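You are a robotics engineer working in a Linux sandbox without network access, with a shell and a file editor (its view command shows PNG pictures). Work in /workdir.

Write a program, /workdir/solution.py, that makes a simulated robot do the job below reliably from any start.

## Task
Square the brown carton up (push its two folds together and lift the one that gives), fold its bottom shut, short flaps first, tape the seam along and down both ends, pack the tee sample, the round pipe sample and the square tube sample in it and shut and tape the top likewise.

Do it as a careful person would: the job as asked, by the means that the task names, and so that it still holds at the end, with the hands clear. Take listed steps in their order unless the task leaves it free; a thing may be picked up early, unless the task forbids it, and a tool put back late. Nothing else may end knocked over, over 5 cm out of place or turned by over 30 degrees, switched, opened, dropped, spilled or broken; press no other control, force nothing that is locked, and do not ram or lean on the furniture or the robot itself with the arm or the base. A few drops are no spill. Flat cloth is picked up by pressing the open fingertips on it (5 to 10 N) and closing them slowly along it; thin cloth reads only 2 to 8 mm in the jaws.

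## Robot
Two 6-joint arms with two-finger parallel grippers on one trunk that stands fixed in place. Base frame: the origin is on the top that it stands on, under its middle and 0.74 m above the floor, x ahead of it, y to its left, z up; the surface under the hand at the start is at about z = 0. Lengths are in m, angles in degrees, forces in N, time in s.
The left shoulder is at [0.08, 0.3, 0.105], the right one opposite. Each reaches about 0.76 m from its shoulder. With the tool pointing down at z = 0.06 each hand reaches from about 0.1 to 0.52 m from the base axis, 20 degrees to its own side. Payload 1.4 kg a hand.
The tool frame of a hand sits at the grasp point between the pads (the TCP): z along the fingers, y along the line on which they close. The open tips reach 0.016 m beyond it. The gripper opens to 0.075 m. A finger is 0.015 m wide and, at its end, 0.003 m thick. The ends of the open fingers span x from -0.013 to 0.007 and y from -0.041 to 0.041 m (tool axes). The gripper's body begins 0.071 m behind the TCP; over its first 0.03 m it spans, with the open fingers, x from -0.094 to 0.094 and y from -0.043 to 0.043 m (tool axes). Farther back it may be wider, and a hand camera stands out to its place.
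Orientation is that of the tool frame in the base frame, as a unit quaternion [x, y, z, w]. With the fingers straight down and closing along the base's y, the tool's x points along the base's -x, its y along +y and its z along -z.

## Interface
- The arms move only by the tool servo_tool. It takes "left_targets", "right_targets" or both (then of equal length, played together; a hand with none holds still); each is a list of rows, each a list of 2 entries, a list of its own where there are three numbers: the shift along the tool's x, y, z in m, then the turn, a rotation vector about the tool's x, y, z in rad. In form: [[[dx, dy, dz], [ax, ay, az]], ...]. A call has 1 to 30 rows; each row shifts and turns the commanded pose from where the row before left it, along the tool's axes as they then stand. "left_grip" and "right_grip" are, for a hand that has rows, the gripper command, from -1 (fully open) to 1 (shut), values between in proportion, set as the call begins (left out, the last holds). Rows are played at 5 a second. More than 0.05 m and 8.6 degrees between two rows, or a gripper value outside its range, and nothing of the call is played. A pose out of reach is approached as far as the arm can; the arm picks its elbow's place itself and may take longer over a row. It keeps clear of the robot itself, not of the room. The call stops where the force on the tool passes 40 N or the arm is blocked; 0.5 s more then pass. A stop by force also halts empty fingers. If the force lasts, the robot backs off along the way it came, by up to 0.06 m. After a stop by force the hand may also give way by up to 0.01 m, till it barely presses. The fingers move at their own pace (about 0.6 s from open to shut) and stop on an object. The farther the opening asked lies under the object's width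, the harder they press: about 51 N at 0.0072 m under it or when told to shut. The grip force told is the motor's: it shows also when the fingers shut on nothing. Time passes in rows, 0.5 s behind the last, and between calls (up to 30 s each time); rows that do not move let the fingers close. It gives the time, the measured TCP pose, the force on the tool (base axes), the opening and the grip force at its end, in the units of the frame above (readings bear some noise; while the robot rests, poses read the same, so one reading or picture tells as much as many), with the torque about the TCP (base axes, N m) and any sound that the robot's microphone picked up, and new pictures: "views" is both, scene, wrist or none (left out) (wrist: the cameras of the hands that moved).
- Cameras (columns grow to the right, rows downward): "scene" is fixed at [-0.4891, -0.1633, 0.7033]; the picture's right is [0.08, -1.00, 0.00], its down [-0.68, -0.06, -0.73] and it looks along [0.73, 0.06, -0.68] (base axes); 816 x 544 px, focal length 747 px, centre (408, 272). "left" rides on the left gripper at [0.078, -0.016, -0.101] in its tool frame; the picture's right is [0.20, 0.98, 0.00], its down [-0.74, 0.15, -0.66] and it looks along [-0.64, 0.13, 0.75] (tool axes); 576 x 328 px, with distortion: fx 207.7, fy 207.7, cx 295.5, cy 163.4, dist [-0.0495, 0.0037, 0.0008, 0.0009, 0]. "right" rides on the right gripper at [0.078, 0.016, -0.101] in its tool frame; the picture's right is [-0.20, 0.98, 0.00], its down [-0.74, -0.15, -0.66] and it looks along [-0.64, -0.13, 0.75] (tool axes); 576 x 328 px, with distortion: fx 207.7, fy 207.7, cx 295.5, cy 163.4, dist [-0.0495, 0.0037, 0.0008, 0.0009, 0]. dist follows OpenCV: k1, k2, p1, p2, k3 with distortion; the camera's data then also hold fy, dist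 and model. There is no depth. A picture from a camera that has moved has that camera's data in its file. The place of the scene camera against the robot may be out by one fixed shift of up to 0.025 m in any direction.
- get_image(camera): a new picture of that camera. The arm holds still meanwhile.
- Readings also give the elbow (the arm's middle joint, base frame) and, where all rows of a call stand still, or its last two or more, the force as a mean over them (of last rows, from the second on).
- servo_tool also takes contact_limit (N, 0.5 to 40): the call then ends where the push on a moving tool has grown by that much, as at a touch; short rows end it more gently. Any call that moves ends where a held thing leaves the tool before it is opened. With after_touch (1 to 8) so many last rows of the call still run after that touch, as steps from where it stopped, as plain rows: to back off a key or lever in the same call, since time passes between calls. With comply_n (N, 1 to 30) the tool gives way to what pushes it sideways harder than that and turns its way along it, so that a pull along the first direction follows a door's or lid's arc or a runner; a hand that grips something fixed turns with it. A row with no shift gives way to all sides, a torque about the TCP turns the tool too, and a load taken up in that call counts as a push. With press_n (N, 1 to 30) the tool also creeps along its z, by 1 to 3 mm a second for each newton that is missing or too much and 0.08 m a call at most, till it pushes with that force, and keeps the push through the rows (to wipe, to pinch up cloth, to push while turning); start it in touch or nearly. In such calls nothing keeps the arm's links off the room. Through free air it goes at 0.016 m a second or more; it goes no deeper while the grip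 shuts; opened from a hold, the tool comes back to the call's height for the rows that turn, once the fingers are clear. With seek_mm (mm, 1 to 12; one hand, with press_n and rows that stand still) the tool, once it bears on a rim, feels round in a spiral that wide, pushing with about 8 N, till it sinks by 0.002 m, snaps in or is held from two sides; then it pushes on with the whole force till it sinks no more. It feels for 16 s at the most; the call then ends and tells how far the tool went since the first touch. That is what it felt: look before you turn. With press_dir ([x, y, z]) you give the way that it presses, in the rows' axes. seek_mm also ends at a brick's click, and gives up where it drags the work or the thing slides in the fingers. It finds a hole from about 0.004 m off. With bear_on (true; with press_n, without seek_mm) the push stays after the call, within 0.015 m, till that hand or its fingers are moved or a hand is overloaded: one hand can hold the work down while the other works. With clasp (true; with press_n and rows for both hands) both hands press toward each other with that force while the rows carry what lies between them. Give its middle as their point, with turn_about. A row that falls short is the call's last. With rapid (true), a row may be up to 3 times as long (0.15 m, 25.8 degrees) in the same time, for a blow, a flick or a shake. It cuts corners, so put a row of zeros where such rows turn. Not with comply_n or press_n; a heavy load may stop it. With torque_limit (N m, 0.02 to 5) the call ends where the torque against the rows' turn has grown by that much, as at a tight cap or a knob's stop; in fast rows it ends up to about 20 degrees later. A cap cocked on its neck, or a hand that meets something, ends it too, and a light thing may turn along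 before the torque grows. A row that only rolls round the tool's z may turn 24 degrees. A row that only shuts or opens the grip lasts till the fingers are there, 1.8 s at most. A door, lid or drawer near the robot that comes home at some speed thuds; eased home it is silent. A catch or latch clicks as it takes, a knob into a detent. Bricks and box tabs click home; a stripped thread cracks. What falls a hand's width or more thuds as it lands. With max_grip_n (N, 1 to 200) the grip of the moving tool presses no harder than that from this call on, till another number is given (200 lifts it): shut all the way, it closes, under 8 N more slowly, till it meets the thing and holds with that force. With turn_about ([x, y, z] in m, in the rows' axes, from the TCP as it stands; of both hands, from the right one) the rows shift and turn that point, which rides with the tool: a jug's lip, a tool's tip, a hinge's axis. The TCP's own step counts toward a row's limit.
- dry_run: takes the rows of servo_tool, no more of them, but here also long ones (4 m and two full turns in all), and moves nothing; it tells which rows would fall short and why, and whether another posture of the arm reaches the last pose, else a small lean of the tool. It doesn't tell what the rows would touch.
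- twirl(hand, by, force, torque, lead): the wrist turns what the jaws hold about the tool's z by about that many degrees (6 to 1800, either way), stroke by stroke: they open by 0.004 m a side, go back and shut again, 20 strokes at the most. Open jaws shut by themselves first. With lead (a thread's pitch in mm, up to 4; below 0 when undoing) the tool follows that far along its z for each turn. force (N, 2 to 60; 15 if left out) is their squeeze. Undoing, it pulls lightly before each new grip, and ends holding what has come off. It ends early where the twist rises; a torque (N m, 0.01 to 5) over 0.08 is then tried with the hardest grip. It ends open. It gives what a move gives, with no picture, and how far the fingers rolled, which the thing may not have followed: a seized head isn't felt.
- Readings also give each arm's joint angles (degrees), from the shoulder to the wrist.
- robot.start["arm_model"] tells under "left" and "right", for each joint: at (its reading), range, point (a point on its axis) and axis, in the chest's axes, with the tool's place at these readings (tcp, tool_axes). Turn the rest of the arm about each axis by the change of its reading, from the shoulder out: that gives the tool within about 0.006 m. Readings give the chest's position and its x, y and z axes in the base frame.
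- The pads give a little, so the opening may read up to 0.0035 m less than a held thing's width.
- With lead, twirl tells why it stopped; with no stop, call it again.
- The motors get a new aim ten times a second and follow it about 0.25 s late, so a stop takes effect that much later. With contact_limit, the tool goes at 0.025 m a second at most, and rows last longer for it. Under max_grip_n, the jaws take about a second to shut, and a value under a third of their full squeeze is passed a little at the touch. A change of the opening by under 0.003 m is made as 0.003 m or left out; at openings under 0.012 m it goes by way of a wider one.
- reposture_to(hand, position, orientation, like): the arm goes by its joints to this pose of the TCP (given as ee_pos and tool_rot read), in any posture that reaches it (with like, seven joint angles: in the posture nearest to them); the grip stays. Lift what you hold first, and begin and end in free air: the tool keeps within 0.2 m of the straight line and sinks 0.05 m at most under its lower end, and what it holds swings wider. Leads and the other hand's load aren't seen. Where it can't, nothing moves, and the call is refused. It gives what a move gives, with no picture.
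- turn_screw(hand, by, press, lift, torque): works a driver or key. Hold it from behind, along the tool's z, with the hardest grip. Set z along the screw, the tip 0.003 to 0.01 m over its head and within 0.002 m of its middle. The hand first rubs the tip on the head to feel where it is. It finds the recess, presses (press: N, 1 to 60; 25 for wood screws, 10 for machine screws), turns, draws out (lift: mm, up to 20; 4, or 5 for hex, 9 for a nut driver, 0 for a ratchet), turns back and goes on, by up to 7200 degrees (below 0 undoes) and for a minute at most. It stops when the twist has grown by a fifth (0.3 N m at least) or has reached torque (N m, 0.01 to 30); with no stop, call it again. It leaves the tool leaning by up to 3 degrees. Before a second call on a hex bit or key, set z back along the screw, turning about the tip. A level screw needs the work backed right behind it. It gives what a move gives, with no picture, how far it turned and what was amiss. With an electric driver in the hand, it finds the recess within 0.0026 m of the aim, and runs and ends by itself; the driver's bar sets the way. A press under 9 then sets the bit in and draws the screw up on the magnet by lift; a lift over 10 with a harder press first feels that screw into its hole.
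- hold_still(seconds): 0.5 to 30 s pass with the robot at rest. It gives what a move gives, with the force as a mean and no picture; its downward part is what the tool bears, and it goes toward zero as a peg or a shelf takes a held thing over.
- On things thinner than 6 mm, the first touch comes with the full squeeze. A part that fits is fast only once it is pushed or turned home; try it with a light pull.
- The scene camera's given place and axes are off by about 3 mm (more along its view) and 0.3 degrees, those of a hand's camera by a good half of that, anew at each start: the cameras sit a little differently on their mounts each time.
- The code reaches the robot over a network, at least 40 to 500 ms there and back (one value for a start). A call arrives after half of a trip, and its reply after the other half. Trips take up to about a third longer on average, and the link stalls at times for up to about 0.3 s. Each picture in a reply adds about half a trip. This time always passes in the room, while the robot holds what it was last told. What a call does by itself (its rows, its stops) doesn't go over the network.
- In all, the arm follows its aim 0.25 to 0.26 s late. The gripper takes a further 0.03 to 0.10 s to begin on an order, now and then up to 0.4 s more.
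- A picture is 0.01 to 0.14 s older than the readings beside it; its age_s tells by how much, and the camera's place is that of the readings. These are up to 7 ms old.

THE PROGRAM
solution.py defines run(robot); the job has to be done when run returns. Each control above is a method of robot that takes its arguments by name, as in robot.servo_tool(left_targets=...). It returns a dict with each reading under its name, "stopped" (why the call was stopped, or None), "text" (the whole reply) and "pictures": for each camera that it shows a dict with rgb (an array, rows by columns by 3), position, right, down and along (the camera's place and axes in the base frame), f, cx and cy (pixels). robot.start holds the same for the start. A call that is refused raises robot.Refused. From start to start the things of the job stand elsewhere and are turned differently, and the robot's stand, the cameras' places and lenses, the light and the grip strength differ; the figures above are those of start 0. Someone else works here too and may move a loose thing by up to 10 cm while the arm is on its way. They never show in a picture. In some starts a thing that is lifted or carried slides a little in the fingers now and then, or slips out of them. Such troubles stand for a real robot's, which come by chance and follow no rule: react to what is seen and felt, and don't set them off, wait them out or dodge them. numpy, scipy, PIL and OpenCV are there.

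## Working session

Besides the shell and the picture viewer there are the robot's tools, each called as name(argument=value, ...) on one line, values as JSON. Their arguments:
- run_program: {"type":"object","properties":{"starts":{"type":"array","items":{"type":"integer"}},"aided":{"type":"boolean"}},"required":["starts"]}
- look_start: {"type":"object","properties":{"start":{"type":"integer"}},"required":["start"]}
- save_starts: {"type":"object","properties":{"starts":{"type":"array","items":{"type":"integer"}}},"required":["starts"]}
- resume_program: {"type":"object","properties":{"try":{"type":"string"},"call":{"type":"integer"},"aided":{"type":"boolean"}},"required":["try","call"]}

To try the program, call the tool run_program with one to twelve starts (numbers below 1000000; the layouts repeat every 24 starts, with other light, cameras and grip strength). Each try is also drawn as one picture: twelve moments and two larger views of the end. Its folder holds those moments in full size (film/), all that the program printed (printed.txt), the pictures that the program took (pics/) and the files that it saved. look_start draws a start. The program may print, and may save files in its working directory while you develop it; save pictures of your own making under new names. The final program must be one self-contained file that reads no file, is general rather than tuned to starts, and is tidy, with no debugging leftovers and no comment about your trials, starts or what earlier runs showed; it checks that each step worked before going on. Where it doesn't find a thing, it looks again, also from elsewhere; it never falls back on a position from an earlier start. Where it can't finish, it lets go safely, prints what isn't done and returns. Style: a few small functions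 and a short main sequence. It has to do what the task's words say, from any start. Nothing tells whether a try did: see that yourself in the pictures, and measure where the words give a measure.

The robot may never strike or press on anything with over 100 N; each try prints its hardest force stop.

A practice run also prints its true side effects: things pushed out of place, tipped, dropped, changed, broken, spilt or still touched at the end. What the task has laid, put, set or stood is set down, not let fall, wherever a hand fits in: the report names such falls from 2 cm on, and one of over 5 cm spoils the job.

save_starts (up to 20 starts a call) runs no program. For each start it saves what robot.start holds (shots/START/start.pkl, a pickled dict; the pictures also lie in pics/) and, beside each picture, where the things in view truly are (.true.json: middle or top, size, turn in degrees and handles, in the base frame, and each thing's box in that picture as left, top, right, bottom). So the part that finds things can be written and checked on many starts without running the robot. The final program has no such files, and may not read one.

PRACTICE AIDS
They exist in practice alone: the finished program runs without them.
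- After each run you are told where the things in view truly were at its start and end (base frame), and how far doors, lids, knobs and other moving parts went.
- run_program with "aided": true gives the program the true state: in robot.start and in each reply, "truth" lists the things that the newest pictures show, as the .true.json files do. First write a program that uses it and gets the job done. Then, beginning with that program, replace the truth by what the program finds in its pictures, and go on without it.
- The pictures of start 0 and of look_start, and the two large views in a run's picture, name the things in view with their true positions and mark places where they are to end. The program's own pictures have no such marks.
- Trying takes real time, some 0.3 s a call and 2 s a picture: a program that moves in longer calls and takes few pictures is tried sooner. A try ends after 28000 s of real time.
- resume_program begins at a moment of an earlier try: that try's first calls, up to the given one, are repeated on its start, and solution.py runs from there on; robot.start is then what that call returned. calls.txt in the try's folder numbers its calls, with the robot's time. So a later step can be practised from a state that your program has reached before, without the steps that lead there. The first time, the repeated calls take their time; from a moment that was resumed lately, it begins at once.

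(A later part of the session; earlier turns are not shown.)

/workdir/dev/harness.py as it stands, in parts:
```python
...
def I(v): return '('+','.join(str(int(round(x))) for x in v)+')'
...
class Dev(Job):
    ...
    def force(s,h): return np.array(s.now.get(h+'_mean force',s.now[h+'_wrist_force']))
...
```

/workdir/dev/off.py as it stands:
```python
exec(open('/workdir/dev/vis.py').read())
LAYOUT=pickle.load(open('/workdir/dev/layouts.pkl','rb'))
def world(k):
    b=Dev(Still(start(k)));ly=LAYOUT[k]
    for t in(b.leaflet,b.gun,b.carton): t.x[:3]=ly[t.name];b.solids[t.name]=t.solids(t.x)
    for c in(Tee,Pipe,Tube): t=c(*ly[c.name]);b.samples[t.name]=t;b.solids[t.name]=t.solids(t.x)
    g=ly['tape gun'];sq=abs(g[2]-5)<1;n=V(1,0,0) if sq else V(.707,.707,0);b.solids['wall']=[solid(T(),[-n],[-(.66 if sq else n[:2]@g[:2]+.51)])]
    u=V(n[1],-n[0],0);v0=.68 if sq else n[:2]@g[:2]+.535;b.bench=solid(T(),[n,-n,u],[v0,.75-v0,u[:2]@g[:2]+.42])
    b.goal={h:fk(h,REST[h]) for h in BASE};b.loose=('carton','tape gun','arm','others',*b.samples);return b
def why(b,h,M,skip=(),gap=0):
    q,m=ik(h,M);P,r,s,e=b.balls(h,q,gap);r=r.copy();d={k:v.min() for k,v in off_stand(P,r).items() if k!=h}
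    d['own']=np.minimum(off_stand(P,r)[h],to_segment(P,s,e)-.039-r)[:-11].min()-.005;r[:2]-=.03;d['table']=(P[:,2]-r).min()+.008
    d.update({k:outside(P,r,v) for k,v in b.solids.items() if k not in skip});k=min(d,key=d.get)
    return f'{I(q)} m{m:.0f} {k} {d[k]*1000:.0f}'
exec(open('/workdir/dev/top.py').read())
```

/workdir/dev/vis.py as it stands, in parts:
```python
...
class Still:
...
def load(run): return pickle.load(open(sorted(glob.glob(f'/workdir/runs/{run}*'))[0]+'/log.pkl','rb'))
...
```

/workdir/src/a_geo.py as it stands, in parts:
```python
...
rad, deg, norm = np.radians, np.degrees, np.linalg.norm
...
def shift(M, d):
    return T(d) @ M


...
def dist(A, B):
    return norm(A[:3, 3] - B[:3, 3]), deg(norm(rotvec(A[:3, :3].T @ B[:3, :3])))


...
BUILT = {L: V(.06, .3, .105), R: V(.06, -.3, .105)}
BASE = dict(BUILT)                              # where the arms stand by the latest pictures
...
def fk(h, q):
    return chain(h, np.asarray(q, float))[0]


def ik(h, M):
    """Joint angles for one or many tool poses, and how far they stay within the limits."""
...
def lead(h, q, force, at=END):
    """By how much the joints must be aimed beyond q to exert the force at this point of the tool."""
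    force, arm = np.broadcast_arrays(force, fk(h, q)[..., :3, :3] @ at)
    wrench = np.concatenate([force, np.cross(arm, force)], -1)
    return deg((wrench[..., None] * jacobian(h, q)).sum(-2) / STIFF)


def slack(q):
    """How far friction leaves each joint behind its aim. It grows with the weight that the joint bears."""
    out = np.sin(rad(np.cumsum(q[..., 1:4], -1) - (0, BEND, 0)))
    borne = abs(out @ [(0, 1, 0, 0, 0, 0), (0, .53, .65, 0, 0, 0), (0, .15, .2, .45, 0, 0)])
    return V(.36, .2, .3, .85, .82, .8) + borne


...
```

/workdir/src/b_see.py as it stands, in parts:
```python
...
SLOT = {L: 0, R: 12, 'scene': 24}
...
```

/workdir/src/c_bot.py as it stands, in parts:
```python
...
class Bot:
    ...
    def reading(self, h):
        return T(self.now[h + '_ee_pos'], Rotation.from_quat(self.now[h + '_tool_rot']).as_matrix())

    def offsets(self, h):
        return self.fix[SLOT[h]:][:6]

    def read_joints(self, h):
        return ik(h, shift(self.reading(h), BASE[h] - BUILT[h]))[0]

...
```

```bash
cd /workdir; cat dev/hist.py dev/vw.py dev/show.py dev/vis.py; sed -n '/== leaflet/,/TROUBLE/p' runs/086_start0/printed.txt | head -20 | cut -c1-200; grep -E "rake|hover|hook|raked|hold" runs/086_start{2,3,13,23}/printed.txt | head -60 | cut -c9-170
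```

```text
# hist.py RUN a b [lr] : state per call, tips in the true carton frame
exec(open('/workdir/dev/vis.py').read())
lg=load(sys.argv[1])['log'];a,z=int(sys.argv[2]),int(sys.argv[3]);hs=[h for h in BASE if h[0] in (sys.argv[4] if len(sys.argv)>4 else 'lr')];last=None
for e in lg:
    if a<=e['n']<=z:
        b=Dev(Still(e['r']));b.fix=e['fix'];BASE.update({h:BUILT[h]+b.fix[SLOT[h]+6:][:3] for h in BASE});b._seen=e['seen'];M=cpose(b) if b._seen else None
        if M is not None and M[2,1]<-.7: M=M@T(axes=rx(90))
        elif M is not None and M[2,1]>.7: M=M@T(axes=rx(-90))
        o=''.join(f" |{h[0]} {'t'+I(xf(inv(M)@b.pose(h),END)*1000) if M is not None else I(b.pose(h)[:3,3]*1000)} e{I((np.eye(3) if M is None else M[:3,:3].T)@(b.pose(h)-e['goal'][h])[:3,3]*1000)} F{I((np.eye(3) if M is None else M[:3,:3].T)@b.force(h))} g{b.gap(h)*1000:.0f}" for h in hs)
        s=carton_state(b).replace('T1/-0/?/0','')
        k=(e['r']['time'])
        if k!=last: print(e['n'],o,s)
        last=k
# vw.py RUN call,call.. : montage of the raw views of those calls
import sys,pickle,glob,cv2,numpy as np
lg=pickle.load(open(sorted(glob.glob('/workdir/runs/'+sys.argv[1]+'*'))[0]+'/log.pkl','rb'));ns=eval('list('+sys.argv[2]+')' if 'range' in sys.argv[2] else sys.argv[2]+',')
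ims=[]
for n,name,p,_ in lg['views']:
    if n in ns:
        im=cv2.imdecode(p['rgb'],1)[...,::-1].copy()
        if name=='scene': im=cv2.resize(im[60:470,150:816] if len(sys.argv)<4 else im,(576,328),interpolation=cv2.INTER_AREA)
        cv2.putText(im,f'{n} {name}',(4,14),0,.5,(0,255,255),1);ims.append(im)
c=2 if len(ims)in(2,4) else 3
while len(ims)%c: ims.append(ims[0]*0)
cv2.imwrite('/workdir/viz/a.png',np.vstack([np.hstack(ims[i:i+c]) for i in range(0,len(ims),c)]))
# show.py RUN THING call,call,.. : fit the thing in those views and draw it
exec(open('/workdir/dev/off.py').read())
lg=load(sys.argv[1]);ns=eval(sys.argv[3]+',');es=[e for e in lg['views'] if e[0] in ns];b=revive(es[-1][3]);vs=[review(e,b.fix) for e in es]
t=getattr(b,sys.argv[2],None) or [s for k,s in b.samples.items() if sys.argv[2] in k][0]
if len(sys.argv)>4: exec(sys.argv[4])
share,x,fix,_=seek(b,t,vs,(.13,.13,30),.02);print(share,x,t.x);t.x=x
for v in vs: v.pose=v.camera(fix)
ims=[cv2.resize(draw(v,[t],1),(576,328)) if v.name!='scene' else draw(v,[t],2,(576,328)) for v in vs]
while len(ims)%3: ims.append(ims[0]*0)
cv2.imwrite('/workdir/viz/a.png',np.vstack([np.hstack(ims[i:i+3]) for i in range(0,len(ims),3)]))
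exec(open('/workdir/dev/lib.py').read())
exec(open('/workdir/dev/harness.py').read())
class Still:
    def __init__(s,r): s.start=r
def load(run): return pickle.load(open(sorted(glob.glob(f'/workdir/runs/{run}*'))[0]+'/log.pkl','rb'))
def revive(snap,fix=None):
    b=Dev(Still(snap['r']),dict(snap));b._seen=snap['seen']
    if fix is not None: b.fix=fix
    return b
def review(e,fix=None,tints=None):
    n,name,p,snap=e;b=revive(snap,fix)
    if tints: b.tints=tints
    v=Job.view(b,name,dict(p,rgb=cv2.imdecode(p['rgb'],1)));v.n=n;return v
PAL=np.uint8([(200,100,0),(60,120,170),(0,160,255),(0,0,255),(0,255,0),(220,220,220)])
def draw(v,things,zoom=1,crop=False):
    im=np.uint8(255*np.clip(v.rgb[:,:,::-1]/255,0,1)**.8).copy();im[v.robot<9]=im[v.robot<9]*.7
    im=cv2.resize(im,None,fx=zoom,fy=zoom,interpolation=cv2.INTER_CUBIC)
    for t in things:
        keep,mine,uv,out=outline(v,t.shapes,t.poses(t.x))
        if len(keep):
            off,ok=borders(v,uv,out,mine,4)
            for p,o,k in zip(uv,off,ok): cv2.circle(im,tuple(np.int32(((p+.5)*zoom-.5)*8)),10,(0,255,0) if k and abs(o)<2 else (0,0,255),-1,16,3)
    if crop: t=things[0];c=v.pixels(marks(t.shapes,t.poses(t.x)).mean(0))*zoom;im=cv2.getRectSubPix(im,crop,(int(c[0]),int(c[1])))
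    cv2.putText(im,f'{v.n}{v.name[0]}',(3,16),0,.6,(0,255,255),2);return im
== leaflet @29 t76 W2.0 C(156,-198,6)(-45,0,0)
#34 find tape gun 3v 0.79 (401,-411,50)  err (0,-1)(0)
#grasp tape gun (0,0,80,0) 0.012
#42 grip |r p(374,-470,22) e(-2,1,-1) a(0,1,0) F(-6,4,0) g22 W2.0 C(156,-198,6)(-45,0,0)
#hold 0.68 (-1,1,1,1,0,3)
#rake square tube sample (0,18,10,170) 0.026
#48 hover |r p(781,-381,293) e(-1,3,-1) a(0,0,0) F(-20,2,-5) g22 W2.0 C(156,-198,6)(-45,0,0)
#58 hook 0.003 |r p(780,-381,218) e(-2,3,10) a(0,-1,0) F(-1,1,0) g22 W2.0 C(156,-198,6)(-45,0,0)
   >>#59 ['stopped in row 2 (right hand): the arm was blocked; the commanded pose is now the measured one']
TROUBLE #60 a move was stopped: stopped in row 2 (right hand): the arm was blocked; the commanded pose is now the measured one ['make_room:2077', 'draw_near:2002', 'rake:1985', 'move:629', 'play:2259'
== leaflet @80 t174 W2.0 C(156,-198,6)(-45,0,0)
#85 find tape gun 3v 0.82 (405,-414,49)  err (2,-2)(0)
#grasp tape gun (0,0,80,0) 0.012
#93 grip |r p(375,-472,22) e(-2,1,-1) a(0,1,0) F(0,1,3) g22 W2.0 C(156,-198,6)(-45,0,0)
#hold 0.69 (-2,-1,0,2,-1,5)
#rake square tube sample (0,18,10,170) 0.021
#99 hover |r p(784,-382,290) e(0,2,-5) a(0,1,0) F(-17,3,-5) g22 W2.0 C(156,-198,6)(-45,0,0)
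#108 hook 0.006 |r p(783,-381,220) e(-1,3,9) a(0,-1,0) F(0,0,1) g22 W2.0 C(156,-198,6)(-45,0,0)
   >>#109 ['stopped in row 2 (right hand): the arm was blocked; the commanded pose is now the measured one']
TROUBLE #110 a move was stopped: stopped in row 2 (right hand): the arm was blocked; the commanded pose is now the measured one ['make_room:2077', 'draw_near:2002', 'rake:1985', 'move:629', 'play:2259
_start2/printed.txt:#hold 0.61 (-2,-1,1,1,-1,5)
_start2/printed.txt:#rake square tube sample (-24,19,12,192) 0.015
_start2/printed.txt:#82 hover |r p(792,-241,299) e(-3,4,6) a(0,0,0) F(-16,-2,-4) g22 W2.0 C(177,-219,8)(-49,-1,0)
_start2/printed.txt:#88 hook 0.016 |r p(793,-242,229) e(-3,3,7) a(0,-1,0) F(0,0,0) g22 W2.0 C(177,-219,8)(-49,-1,0)
_start2/printed.txt:#90 raked |r p(640,-187,229) e(3,-4,-8) a(-1,0,-1) F(12,2,-7) g22 W2.0 C(177,-219,6)(-49,0,0)
_start3/printed.txt:#hold 0.58 (0,1,1,0,1,3)
_start3/printed.txt:#rake square tube sample (35,27,15,133) 0.014
_start3/printed.txt:#96 hover |r p(781,-322,289) e(0,2,2) a(0,0,0) F(-21,1,-3) g22 W90.0 C(93,-131,69)(-62,-25,-3)
_start3/printed.txt:#105 hook 0.006 |r p(777,-321,213) e(-3,2,9) a(0,-1,0) F(-9,0,1) g22 W90.0 C(93,-131,69)(-62,-25,-3)
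_start3/printed.txt:#107 raked |r p(711,-398,227) e(-1,-3,-1) a(0,-1,-1) F(13,-1,-8) g22 W90.0 C(93,-131,69)(-62,-25,-3)
_start3/printed.txt:#hold 0.68 (-1,0,2,3,-1,3)
_start3/printed.txt:#rake square tube sample (-21,4,12,220) 0.008
_start3/printed.txt:#149 hover |r p(774,-395,295) e(1,3,-3) a(1,0,0) F(-20,3,-7) g22 W90.0 C(93,-131,69)(-62,-25,-3)
_start3/printed.txt:#157 hook 0.010 |r p(774,-395,227) e(1,4,9) a(0,-1,0) F(1,0,1) g22 W90.0 C(93,-131,69)(-62,-25,-3)
_start3/printed.txt:#160 raked |r p(549,-295,226) e(4,0,-5) a(0,1,0) F(9,0,-7) g22 W2.0 C(156,-198,6)(-45,0,0)
_start3/printed.txt:#hold 0.68 (-2,0,-3,3,-1,4)
_start3/printed.txt:#682 hold |l p(292,-163,189) e(-6,5,-6) a(1,1,0) F(-1,0,14) g42 W87.4 B96/95/90/90 T1/-0/0/? C(324,-208,126)(-53,0,-90)
_start13/printed.txt:#hold 0.6 (1,-1,0,0,1,3)
_start13/printed.txt:#rake square tube sample (0,18,10,170) 0.027
_start13/printed.txt:#48 hover |r p(783,-434,300) e(-1,4,3) a(0,0,0) F(-22,4,-4) g22 W2.0 C(209,-189,6)(-34,0,0)
_start13/printed.txt:#58 hook 0.007 |r p(782,-435,223) e(-2,4,14) a(0,-2,0) F(2,-1,0) g22 W2.0 C(209,-189,6)(-34,0,0)
_start13/printed.txt:TROUBLE #60 a move was stopped: stopped in row 2 (right hand): the arm was blocked; the commanded pose is now the measured one ['make_room:20
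_start13/printed.txt:#hold 0.59 (-2,0,-2,1,1,3)
_start13/printed.txt:#rake square tube sample (0,18,10,170) 0.021
_start13/printed.txt:#101 hover |r p(786,-437,299) e(-1,4,3) a(0,0,0) F(-19,2,-5) g22 W2.0 C(209,-189,6)(-34,0,0)
_start13/printed.txt:#111 hook 0.004 |r p(785,-436,220) e(-2,5,11) a(0,-2,0) F(-3,1,0) g22 W2.0 C(209,-189,6)(-34,0,0)
_start13/printed.txt:#113 raked |r p(652,-412,223) e(3,2,-4) a(-1,0,0) F(12,-2,-8) g22 W2.0 C(209,-189,6)(-34,0,0)
_start23/printed.txt:#hold 0.56 (-2,0,2,1,0,4)
_start23/printed.txt:#rake tee sample (-11,26,11,172) 0.012
_start23/printed.txt:#82 hover |r p(803,-421,288) e(0,3,1) a(0,0,0) F(-18,3,-3) g22 W2.0 C(190,-254,8)(-52,-1,0)
_start23/printed.txt:#88 hook 0.015 |r p(802,-421,222) e(-1,3,6) a(0,-1,0) F(2,0,0) g22 W2.0 C(190,-254,8)(-52,-1,0)
_start23/printed.txt:TROUBLE #90 a move was stopped: stopped in row 2 (right hand): the arm was blocked; the commanded pose is now the measured one ['make_room:20
_start23/printed.txt:#hold 0.65 (0,0,2,2,1,5)
_start23/printed.txt:#rake tee sample (-12,26,9,168) 0.015
_start23/printed.txt:#134 hover |r p(800,-423,289) e(0,2,1) a(0,0,0) F(-16,3,-3) g22 W2.0 C(190,-255,8)(-52,-1,0)
_start23/printed.txt:#144 hook 0.005 |r p(798,-421,212) e(-3,4,12) a(0,-1,0) F(2,0,1) g22 W2.0 C(190,-255,8)(-52,-1,0)
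_start23/printed.txt:#146 raked |r p(705,-378,227) e(-1,-5,0) a(-1,-1,-1) F(10,-4,-7) g22 W2.0 C(190,-255,8)(-52,-1,0)
_start23/printed.txt:TROUBLE #148 a move was stopped: stopped in row 11 (right hand): the arm was blocked; the commanded pose is now the measured one ['make_room:
```

```bash
cd /workdir; cat > dev/lagq.py <<'P'
# lagq.py RUN a b h: commanded minus read, per call
exec(open('/workdir/dev/vis.py').read())
lg=load(sys.argv[1])['log'];a,z=int(sys.argv[2]),int(sys.argv[3]);h={'l':L,'r':R}[sys.argv[4]];last=None
for i,e in enumerate(lg):
    if a<=e['n']<=z and e['r']['time']!=last:
        last=e['r']['time'];b=Dev(Still(e['r']));S=lg[i+1]['sent'][h] if i+1<len(lg) else e['sent'][h];M=b.reading(h)
        print(e['n'],f't{last:.0f}','p',I(M[:3,3]*1000),'cmd-read',I((S-M)[:3,3]*1000),f'{dist(S,M)[0]*1000:.0f}mm {dist(S,M)[1]:.0f}d','q',I(b.read_joints(h)),'dq',I((ik(h,S)[0]-b.read_joints(h))*10),'F',I(b.force(h)),str(e['r']['stopped'])[:30] if e['r']['stopped'] else '')
P
python3 dev/lagq.py 086_start0 46 60 r; echo; python3 dev/lagq.py 086_start23 143 148 r;  echo; python3 dev/lagq.py 086_start13 109 114 r; grep -n "" runs/086_start0/calls.txt | sed -n '57,60p' | cut -c1-420
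```

```text
46 t102 p (381,-473,80) cmd-read (9,5,25) 27mm 4d q (-31,20,90,72,9,109) dq (3,-23,-24,16,-21,4) F (0,-2,-8) 
47 t113 p (682,-484,262) cmd-read (12,3,51) 53mm 10d q (-18,34,64,5,3,44) dq (1,5,-36,-64,-17,4) F (-16,4,-9) 
48 t118 p (778,-384,294) cmd-read (-16,6,60) 62mm 11d q (-7,56,54,-48,-2,-3) dq (1,2,-41,-74,-11,-15) F (-20,2,-5) 
49 t120 p (779,-384,259) cmd-read (-12,5,36) 38mm 9d q (-7,58,59,-54,-2,-3) dq (1,0,-6,-79,-10,-14) F (2,-1,1) 
50 t121 p (778,-384,243) cmd-read (-12,5,37) 39mm 9d q (-7,59,60,-57,-2,-3) dq (1,0,-9,-76,-11,-14) F (2,0,0) 
51 t122 p (778,-384,241) cmd-read (-11,5,35) 37mm 8d q (-7,60,61,-58,-2,-3) dq (1,1,-9,-72,-11,-13) F (0,0,0) 
52 t124 p (778,-384,237) cmd-read (-11,5,35) 37mm 8d q (-7,60,61,-59,-3,-3) dq (2,1,-8,-75,-9,-14) F (3,-1,0) 
53 t125 p (778,-384,232) cmd-read (-11,5,36) 38mm 9d q (-7,60,61,-59,-3,-3) dq (2,0,-8,-75,-9,-14) F (0,0,1) 
54 t126 p (778,-384,228) cmd-read (-12,5,36) 38mm 9d q (-7,61,61,-60,-3,-3) dq (2,-1,-6,-76,-9,-14) F (2,0,0) 
55 t128 p (779,-384,224) cmd-read (-12,5,36) 39mm 9d q (-7,61,61,-60,-2,-3) dq (1,-1,-6,-76,-12,-13) F (1,0,0) 
56 t129 p (778,-384,222) cmd-read (-11,5,33) 35mm 8d q (-7,61,62,-61,-3,-3) dq (1,1,-7,-73,-9,-14) F (2,0,1) 
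57 t130 p (777,-383,219) cmd-read (-11,5,33) 35mm 8d q (-7,62,62,-62,-3,-3) dq (1,2,-8,-71,-9,-14) F (0,-1,0) 
58 t132 p (776,-384,218) cmd-read (-10,5,30) 32mm 7d q (-7,62,62,-63,-2,-3) dq (1,1,-7,-65,-10,-14) F (-1,1,0) 
59 t134 p (778,-384,218) cmd-read (0,0,0) 0mm 0d q (-7,62,61,-62,-2,-3) dq (0,0,0,0,0,0) F (0,-1,-1) stopped in row 2 (right hand):
60 t134 p (778,-385,218) cmd-read (0,0,0) 0mm 0d q (-7,62,61,-62,-2,-3) dq (0,0,0,0,0,0) F (0,-1,0) 

143 t280 p (785,-422,221) cmd-read (-15,7,30) 34mm 8d q (-10,77,41,-67,-4,-4) dq (1,3,-14,-65,-12,-14) F (-6,1,1) 
144 t281 p (785,-422,220) cmd-read (-15,7,28) 32mm 8d q (-10,77,41,-68,-4,-4) dq (1,5,-14,-65,-12,-13) F (2,0,1) 
145 t282 p (784,-421,224) cmd-read (-20,7,77) 79mm 9d q (-10,77,41,-68,-4,-4) dq (1,-44,-18,-24,-13,-13) F (15,-3,-10) 
146 t286 p (695,-379,237) cmd-read (-14,8,59) 61mm 8d q (-7,38,96,-67,0,-6) dq (7,-40,-5,-31,3,-8) F (10,-4,-7) 
147 t290 p (700,-377,266) cmd-read (0,0,0) 0mm 0d q (-6,33,90,-50,0,-6) dq (0,0,0,0,0,0) F (0,0,-1) stopped in row 11 (right hand)
148 t291 p (701,-377,246) cmd-read (-1,0,20) 20mm 4d q (-6,33,91,-47,0,-6) dq (0,-1,-5,-34,-1,-5) F (-1,0,-1) 

109 t253 p (793,-438,215) cmd-read (-12,5,32) 35mm 8d q (-10,70,47,-55,-1,-7) dq (0,-2,-1,-74,-11,-14) F (2,0,0) 
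110 t254 p (793,-438,211) cmd-read (-12,5,32) 34mm 8d q (-10,70,47,-55,-1,-7) dq (0,-3,2,-76,-11,-14) F (3,-1,2) 
111 t256 p (792,-437,210) cmd-read (-10,4,29) 31mm 7d q (-10,70,48,-57,-1,-7) dq (0,0,-3,-66,-11,-14) F (-3,1,0) 
112 t257 p (792,-437,213) cmd-read (-19,6,94) 97mm 10d q (-10,70,47,-56,-1,-7) dq (0,-47,-31,-24,-10,-13) F (1,-1,-9) 
113 t263 p (658,-414,216) cmd-read (-17,6,70) 72mm 11d q (-10,33,107,-70,-1,-8) dq (0,-42,-1,-65,-11,-7) F (12,-2,-8) 
114 t266 p (659,-414,271) cmd-read (-16,5,82) 84mm 11d q (-10,27,102,-58,-1,-8) dq (0,-42,-30,-36,-10,-8) F (-2,0,-10) 
57:57 130.5 s servo_tool
58:58 131.8 s servo_tool
59:59 133.5 s servo_tool
60:60 134.4 s reposture_to
```

```bash
cd /workdir; cat > dev/blk.py <<'P'
exec(open('/workdir/dev/vis.py').read())
import glob
rows=[]
for d in sorted(glob.glob('/workdir/runs/08[56]*')):
    L_=pickle.load(open(d+'/log.pkl','rb'));lg=L_['log'];snaps=[(v[0],v[3]) for v in L_['views']]
    if 'sent' not in lg[0]: continue
    for i,e in enumerate(lg[:-1]):
        if i==0 or e['r']['time']==lg[i-1]['r']['time']: continue
        b=Dev(Still(e['r']));p=Dev(Still(lg[i-1]['r']));b.fix=e['fix'];BASE.update({h:BUILT[h]+b.fix[SLOT[h]+6:][:3] for h in BASE})
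        st=e['r']['stopped']
        for h in BASE:
            if st and h in st and lg[i+1]['r']['stopped'] is None and 'blocked' in st:
                sn=[s for n,s in snaps if n<=e['n']][-1];q=ik(h,e['goal'][h])[0]
                a=(slack(q)+e['bias'][h][1])*e['side'][h]+e['bias'][h][0]+sum(lead(h,q,*k) for k in e['push'][h]+sn.get('borne',{h:[]})[h])
                S=shift(fk(h,q+a-b.offsets(h)),BUILT[h]-BASE[h])
            elif st or np.allclose(lg[i+1]['sent'][h],e['sent'][h]): continue
            else: S=lg[i+1]['sent'][h]
            M=b.reading(h);l0=dist(e['sent'][h],p.reading(h));l=dist(S,M)
            rows.append((bool(st),l[0],f"{d[-11:]} #{e['n']} {h[0]} lag {l0[0]*1000:.0f}->{l[0]*1000:.0f} {l[1]:.0f}d cmdmove {dist(S,e['sent'][h])[0]*1000:.0f} moved {dist(M,p.reading(h))[0]*1000:.0f} dt {e['r']['time']-lg[i-1]['r']['time']:.1f} dq{I((ik(h,S)[0]-b.read_joints(h)))} F{norm(b.force(h)):.0f} push{len(e['push'][h])} {str(st)[11:18] if st else ''}",dist(S,e['sent'][h])[0],dist(M,p.reading(h))[0],len(e['push'][h]),l0[0]))
for r in rows:
    if r[0]: print('B',r[2])
print('largest lag, no push');[print(r[2]) for r in sorted([r for r in rows if not r[0] and not r[5]],key=lambda r:-r[1])[:10]]
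print('largest lag');[print(r[2]) for r in sorted([r for r in rows if not r[0]],key=lambda r:-r[1])[:6]]
print('largest growth');[print(r[2]) for r in sorted([r for r in rows if not r[0]],key=lambda r:r[6]-r[1])[:12]]
P
python3 dev/blk.py
```

```text
B /086_start0 #59 r lag 32->95 11d cmdmove 64 moved 2 dt 1.7 dq(0,-6,-2,-3,-1,-1) F2 push0 row 2 (
B /086_start0 #109 r lag 34->97 11d cmdmove 63 moved 1 dt 1.6 dq(0,-6,-2,-3,-1,-1) F1 push0 row 2 (
B /086_start0 #159 r lag 33->97 12d cmdmove 63 moved 1 dt 1.6 dq(0,-6,-2,-3,-1,-1) F1 push0 row 2 (
B 086_start13 #59 r lag 29->99 12d cmdmove 71 moved 3 dt 1.8 dq(0,-3,-7,-1,-1,-2) F3 push0 row 2 (
B 086_start13 #225 l lag 79->95 20d cmdmove 12 moved 4 dt 2.9 dq(1,3,4,12,4,5) F2 push1 row 7 (
B 086_start13 #296 l lag 77->93 19d cmdmove 12 moved 4 dt 2.9 dq(0,3,4,12,5,3) F2 push1 row 7 (
B 086_start23 #89 r lag 36->101 14d cmdmove 59 moved 9 dt 1.5 dq(0,-9,7,-11,-2,-1) F6 push0 row 2 (
B 086_start23 #147 r lag 61->111 16d cmdmove 78 moved 30 dt 3.3 dq(0,-7,-1,-8,-1,0) F1 push0 row 11 
B /086_start9 #274 l lag 76->92 18d cmdmove 12 moved 5 dt 2.8 dq(-3,-1,6,13,2,0) F2 push1 row 7 (
largest lag, no push
/086_start2 #89 r lag 35->103 12d cmdmove 65 moved 3 dt 1.0 dq(0,-2,-11,1,-1,-1) F10 push0 
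086_start13 #112 r lag 31->97 10d cmdmove 69 moved 3 dt 1.3 dq(0,-3,-8,1,-1,-1) F9 push0 
/086_start3 #108 r lag 66->95 12d cmdmove 77 moved 50 dt 2.9 dq(0,-4,-5,-2,0,0) F10 push0 
086_start13 #62 r lag 1->93 12d cmdmove 104 moved 20 dt 1.7 dq(0,-4,-3,-5,-1,-1) F21 push0 
/086_start0 #62 r lag 1->91 12d cmdmove 102 moved 20 dt 1.5 dq(0,-6,1,-7,-1,-1) F18 push0 
086_start23 #92 r lag 1->91 12d cmdmove 103 moved 22 dt 1.4 dq(-1,-7,4,-9,-2,-1) F22 push0 
/086_start0 #112 r lag 1->90 13d cmdmove 102 moved 21 dt 1.5 dq(0,-6,0,-7,-1,-1) F18 push0 
/086_start3 #158 r lag 33->87 11d cmdmove 63 moved 9 dt 1.3 dq(0,-3,-5,-2,1,-2) F10 push0 
086_start13 #114 r lag 72->84 11d cmdmove 67 moved 55 dt 2.9 dq(0,-4,-5,-2,-1,-1) F10 push0 
086_start23 #145 r lag 32->79 9d cmdmove 52 moved 4 dt 1.0 dq(-1,-9,6,-6,-2,-1) F18 push0 
largest lag
/086_start6 #1561 l lag 122->148 27d cmdmove 30 moved 4 dt 0.9 dq(0,7,8,12,-1,0) F23 push1 
/086_start5 #112 r lag 137->145 39d cmdmove 11 moved 1 dt 1.1 dq(4,-3,10,27,-10,6) F31 push1 
/086_start6 #1947 l lag 122->144 26d cmdmove 30 moved 6 dt 0.8 dq(0,8,7,11,-1,0) F27 push1 
/086_start4 #1608 l lag 118->142 26d cmdmove 30 moved 6 dt 1.1 dq(0,7,7,12,0,-1) F21 push1 
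/086_start6 #1752 l lag 116->137 25d cmdmove 30 moved 7 dt 0.9 dq(0,8,7,9,-1,1) F26 push1 
/086_start5 #111 r lag 111->137 35d cmdmove 28 moved 2 dt 1.1 dq(3,-4,9,26,-8,5) F28 push1 
largest growth
086_start13 #62 r lag 1->93 12d cmdmove 104 moved 20 dt 1.7 dq(0,-4,-3,-5,-1,-1) F21 push0 
/086_start0 #62 r lag 1->91 12d cmdmove 102 moved 20 dt 1.5 dq(0,-6,1,-7,-1,-1) F18 push0 
086_start23 #92 r lag 1->91 12d cmdmove 103 moved 22 dt 1.4 dq(-1,-7,4,-9,-2,-1) F22 push0 
/086_start0 #112 r lag 1->90 13d cmdmove 102 moved 21 dt 1.5 dq(0,-6,0,-7,-1,-1) F18 push0 
/086_start4 #181 l lag 18->103 20d cmdmove 94 moved 5 dt 2.2 dq(-1,4,4,10,-6,0) F18 push1 
/086_start9 #323 l lag 14->98 19d cmdmove 91 moved 5 dt 1.9 dq(-2,2,6,10,-5,0) F14 push1 
/086_start5 #98 l lag 18->102 19d cmdmove 90 moved 6 dt 1.7 dq(2,7,3,10,-3,4) F16 push1 
086_start11 #145 l lag 13->96 18d cmdmove 90 moved 5 dt 2.0 dq(-1,5,4,9,-5,1) F16 push1 
086_start13 #201 l lag 22->104 20d cmdmove 89 moved 6 dt 2.2 dq(2,5,4,10,-4,5) F15 push1 
/086_start9 #178 l lag 17->97 18d cmdmove 86 moved 6 dt 2.2 dq(-2,1,6,10,-5,1) F13 push1 
/086_start9 #250 l lag 17->96 18d cmdmove 86 moved 7 dt 1.9 dq(-2,2,6,9,-6,0) F17 push1 
086_start13 #272 l lag 16->92 18d cmdmove 89 moved 12 dt 2.3 dq(1,5,4,8,-3,2) F16 push1 
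```

```bash
cd /workdir; python3 dev/hist.py 086_start13 199 226 | cut -c1-150; python3 dev/lagq.py 086_start13 218 225 l; echo;  python3 dev/lagq.py 086_start9 270 274 l; echo; python3 dev/lagq.py 086_start9 340 352 l
```

```text
199  |l t(-190,-2,2) e(9,-2,12) F(-2,-1,7) g0 |r t(202,-3,20) e(3,-3,-3) F(-8,-3,-1) g0 W2.0 C(301,-249,6)(-55,0,0)
201  |l t(-193,-1,-3) e(-3,0,-5) F(-1,1,15) g0 |r t(202,-2,20) e(3,-3,-3) F(-7,-3,0) g0 W2.0 C(301,-249,6)(-55,0,0)
202  |l t(-193,-1,-3) e(-3,0,-5) F(-2,1,15) g0 |r t(193,-4,7) e(-5,-4,5) F(1,-1,6) g0 W2.0 C(301,-249,6)(-55,0,0)
203  |l t(-193,-1,-3) e(-3,0,-5) F(-3,1,16) g0 |r t(193,-4,6) e(-5,-4,8) F(6,1,11) g0 W2.0 C(301,-249,6)(-55,0,0)
204  |l t(-193,-1,-3) e(-3,0,-5) F(-2,2,16) g0 |r t(192,-3,6) e(-5,-3,12) F(8,0,12) g0 W2.0 C(301,-249,6)(-55,0,0)
205  |l t(-193,-1,-3) e(-3,0,-5) F(-3,-1,17) g0 |r t(198,2,18) e(0,2,-3) F(1,0,-4) g0 W2.0 C(301,-249,6)(-55,0,0)
206  |l t(-193,-1,-3) e(-3,0,-5) F(-3,1,15) g0 |r t(183,2,15) e(-4,2,-1) F(9,3,-1) g0 W2.0 C(301,-249,6)(-54,0,0)
207  |l t(-193,-1,-3) e(-3,0,-5) F(-3,1,16) g0 |r t(189,2,13) e(2,2,-2) F(-1,-1,-3) g0 W2.0 C(301,-249,6)(-54,0,0)
208  |l t(-193,-1,-3) e(-3,0,-5) F(-3,0,17) g0 |r t(189,-1,16) e(2,0,1) F(-1,-1,-5) g0 W2.0 C(301,-249,6)(-54,0,0)
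209  |l t(-193,-1,-3) e(-3,0,-5) F(-2,-1,16) g0 |r t(189,-1,16) e(2,0,1) F(10,4,0) g0 W2.0 C(301,-249,6)(-54,0,0)
210  |l t(-193,-1,-3) e(-3,0,-5) F(-2,2,16) g0 |r t(169,-2,15) e(2,-1,0) F(10,2,0) g0 W2.0 C(301,-249,6)(-54,0,0)
211  |l t(-191,1,-1) e(-1,2,-4) F(-5,1,15) g0 |r t(142,-3,19) e(-23,-2,3) F(9,3,0) g0 W2.0 C(301,-249,6)(-54,0,0)
212  |l t(-190,1,0) e(5,3,-3) F(-6,0,11) g0 |r t(109,-10,30) e(-50,-7,14) F(9,2,-1) g0 W2.0 C(306,-252,6)(-54,0,0)
213  |l t(-189,0,1) e(18,16,-2) F(-6,-2,6) g0 |r t(76,-12,38) e(-70,-8,21) F(8,3,0) g0 W2.0 C(318,-258,6)(-56,0,0)
214  |l t(-190,6,-3) e(23,34,-6) F(-6,-1,1) g0 |r t(57,-6,41) e(-80,-6,23) F(6,2,0) g0 W2.0 C(325,-264,6)(-60,0,0)
215  |l t(-190,9,-3) e(24,38,-6) F(-13,-1,7) g0 |r t(44,0,43) e(-91,-1,25) F(5,2,0) g0 W2.0 C(325,-265,6)(-60,0,0)
216  |l t(-190,10,-3) e(25,39,-6) F(-10,-2,4) g0 |r t(47,3,46) e(-89,1,19) F(-3,-2,-4) g0 W2.0 C(326,-265,6)(-60,0,0)
217  |l t(-190,10,-3) e(25,40,-6) F(-9,-1,5) g0 |r t(46,3,47) e(-89,1,13) F(1,-1,-4) g0 W2.0 C(326,-266,6)(-60,0,0)
218  |l t(-190,10,-3) e(25,40,-6) F(-8,-2,4) g0 |r t(48,3,57) e(-87,0,15) F(8,3,0) g0 W2.0 C(326,-266,6)(-60,0,0)
219  |l t(-190,10,-3) e(25,40,-6) F(-7,-1,4) g0 |r t(47,-2,65) e(-86,-4,13) F(9,4,0) g0 W2.0 C(326,-266,6)(-60,0,0)
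220  |l t(-190,9,-3) e(25,39,-6) F(-4,-2,2) g0 |r t(47,-10,76) e(-84,-12,13) F(8,4,1) g0 W2.0 C(326,-266,6)(-60,0,0)
221  |l t(-191,8,-4) e(24,38,-6) F(-2,0,3) g0 |r t(42,-21,92) e(-83,-21,10) F(9,4,2) g0 W2.0 C(326,-266,6)(-60,0,0)
222  |l t(-192,6,-4) e(23,36,-7) F(2,0,3) g0 |r t(41,-24,105) e(-71,-23,1) F(7,3,3) g0 W2.0 C(326,-266,6)(-60,0,0)
223  |l t(-194,5,-6) e(21,36,-8) F(3,1,3) g0 |r t(39,-23,118) e(-53,-20,-7) F(7,3,4) g0 W2.0 C(326,-266,6)(-60,0,0)
224  |l t(-195,5,-6) e(21,36,-9) F(6,1,3) g0 |r t(29,-21,131) e(-38,-16,-12) F(6,2,3) g0 W2.0 C(326,-266,6)(-60,0,0)
225  |l t(-192,6,-3) e(24,36,-6) F(0,1,2) g0 |r t(10,-20,146) e(-24,-12,-9) F(0,0,0) g0 W2.0 C(326,-266,6)(-60,0,0)
226  |l t(-191,6,-3) e(24,36,-5) F(0,-1,1) g0 |r t(11,-20,146) e(0,0,0) F(0,0,0) g0 W2.0 C(326,-266,6)(-60,0,0)
218 t438 p (238,-88,15) cmd-read (16,5,-7) 18mm 3d q (-61,12,135,-11,-4,-87) dq (12,15,-8,-1,-24,13) F (-5,6,4) 
219 t440 p (238,-88,15) cmd-read (11,5,-7) 14mm 3d q (-61,12,135,-11,-4,-87) dq (10,13,-7,4,-15,14) F (-5,6,4) 
220 t441 p (238,-88,15) cmd-read (3,5,-7) 9mm 2d q (-61,12,135,-11,-3,-87) dq (8,8,-7,15,2,15) F (-3,2,2) 
221 t443 p (236,-88,14) cmd-read (-9,17,-22) 29mm 6d q (-61,12,135,-11,-3,-87) dq (5,10,1,49,12,20) F (-1,2,3) 
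222 t445 p (234,-88,14) cmd-read (-21,32,-35) 52mm 11d q (-61,12,135,-11,-3,-87) dq (4,13,10,82,22,24) F (1,-2,2) 
223 t447 p (233,-87,12) cmd-read (-31,42,-43) 68mm 14d q (-61,12,135,-10,-2,-87) dq (1,14,16,105,27,28) F (2,-2,3) 
224 t449 p (232,-86,12) cmd-read (-38,49,-49) 79mm 16d q (-61,12,135,-10,-2,-87) dq (0,16,19,122,33,31) F (4,-4,3) 
225 t452 p (234,-89,15) cmd-read (-47,59,-58) 95mm 20d q (-61,12,135,-11,-3,-87) dq (-2,18,25,144,40,39) F (1,1,2) stopped in row 7 (left hand): 

270 t528 p (233,-95,30) cmd-read (-12,14,-20) 27mm 6d q (-59,11,135,-13,3,-78) dq (0,9,5,41,12,3) F (-1,2,0) 
271 t530 p (230,-95,29) cmd-read (-22,28,-34) 50mm 10d q (-59,11,135,-13,4,-78) dq (-1,11,14,74,16,10) F (2,-3,2) 
272 t532 p (228,-95,28) cmd-read (-30,38,-44) 65mm 13d q (-60,11,135,-13,4,-78) dq (-1,12,20,97,21,15) F (2,-3,4) 
273 t534 p (227,-94,28) cmd-read (-35,46,-50) 76mm 15d q (-60,11,135,-13,4,-78) dq (-1,14,23,114,24,18) F (3,-2,3) 
274 t536 p (231,-95,30) cmd-read (-46,55,-58) 92mm 18d q (-59,11,134,-13,4,-78) dq (-4,16,30,135,35,21) F (1,1,1) stopped in row 7 (left hand): 

340 t637 p (189,-80,27) cmd-read (54,-10,-4) 55mm 14d q (-60,8,136,-6,12,-79) dq (13,36,-7,-89,-116,-10) F (-10,18,20) 
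341 t638 p (189,-80,27) cmd-read (50,-10,-4) 51mm 13d q (-60,8,136,-6,12,-79) dq (12,34,-6,-82,-106,-8) F (-8,15,18) 
342 t640 p (189,-80,28) cmd-read (41,-8,-5) 42mm 10d q (-60,8,136,-6,12,-79) dq (10,30,-5,-68,-88,-6) F (-9,13,15) 
343 t642 p (188,-80,27) cmd-read (29,5,-21) 37mm 8d q (-60,8,136,-6,12,-79) dq (8,32,3,-34,-79,0) F (-5,9,14) 
344 t643 p (187,-79,27) cmd-read (17,19,-36) 44mm 9d q (-60,8,136,-6,12,-79) dq (6,34,11,2,-71,6) F (-6,9,12) 
345 t645 p (185,-79,27) cmd-read (8,30,-46) 55mm 11d q (-60,8,136,-6,13,-79) dq (5,36,17,29,-67,10) F (-7,6,13) 
346 t648 p (185,-79,26) cmd-read (2,38,-52) 64mm 12d q (-60,8,136,-6,13,-79) dq (5,37,21,47,-62,14) F (-5,6,14) 
347 t650 p (184,-79,26) cmd-read (-5,45,-57) 73mm 14d q (-60,8,136,-6,13,-79) dq (3,38,25,65,-59,18) F (-6,5,15) 
348 t652 p (184,-79,26) cmd-read (-8,49,-60) 78mm 15d q (-60,8,136,-6,13,-79) dq (3,39,27,74,-57,20) F (-4,3,14) 
349 t657 p (184,-79,26) cmd-read (-8,49,-60) 78mm 15d q (-60,8,136,-6,13,-79) dq (2,38,27,73,-58,19) F (-4,3,15) 
350 t661 p (184,-79,26) cmd-read (-8,49,-60) 78mm 15d q (-60,8,136,-6,13,-79) dq (2,38,28,73,-59,18) F (-4,4,14) 
351 t663 p (184,-79,26) cmd-read (-8,49,-60) 78mm 15d q (-60,8,136,-6,13,-79) dq (2,38,28,73,-59,18) F (-4,4,15) 
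352 t664 p (183,-73,63) cmd-read (-3,-1,6) 7mm 0d q (-60,1,134,3,13,-79) dq (-4,-7,-8,14,1,-5) F (0,1,-4) 
```

```bash
cd /workdir; python3 dev/vw.py 086_start2 "range(64,113)"; python3 -c "
import cv2;print(cv2.imread('viz/a.png').shape)"; ls runs/086_start2/film | head -20
```

```text
(1312, 1728, 3)
00_0s.png
01_19s.png
02_54s.png
03_87s.png
04_111s.png
05_131s.png
06_167s.png
07_206s.png
08_224s.png
09_264s.png
10_295s.png
11_332s.png
```

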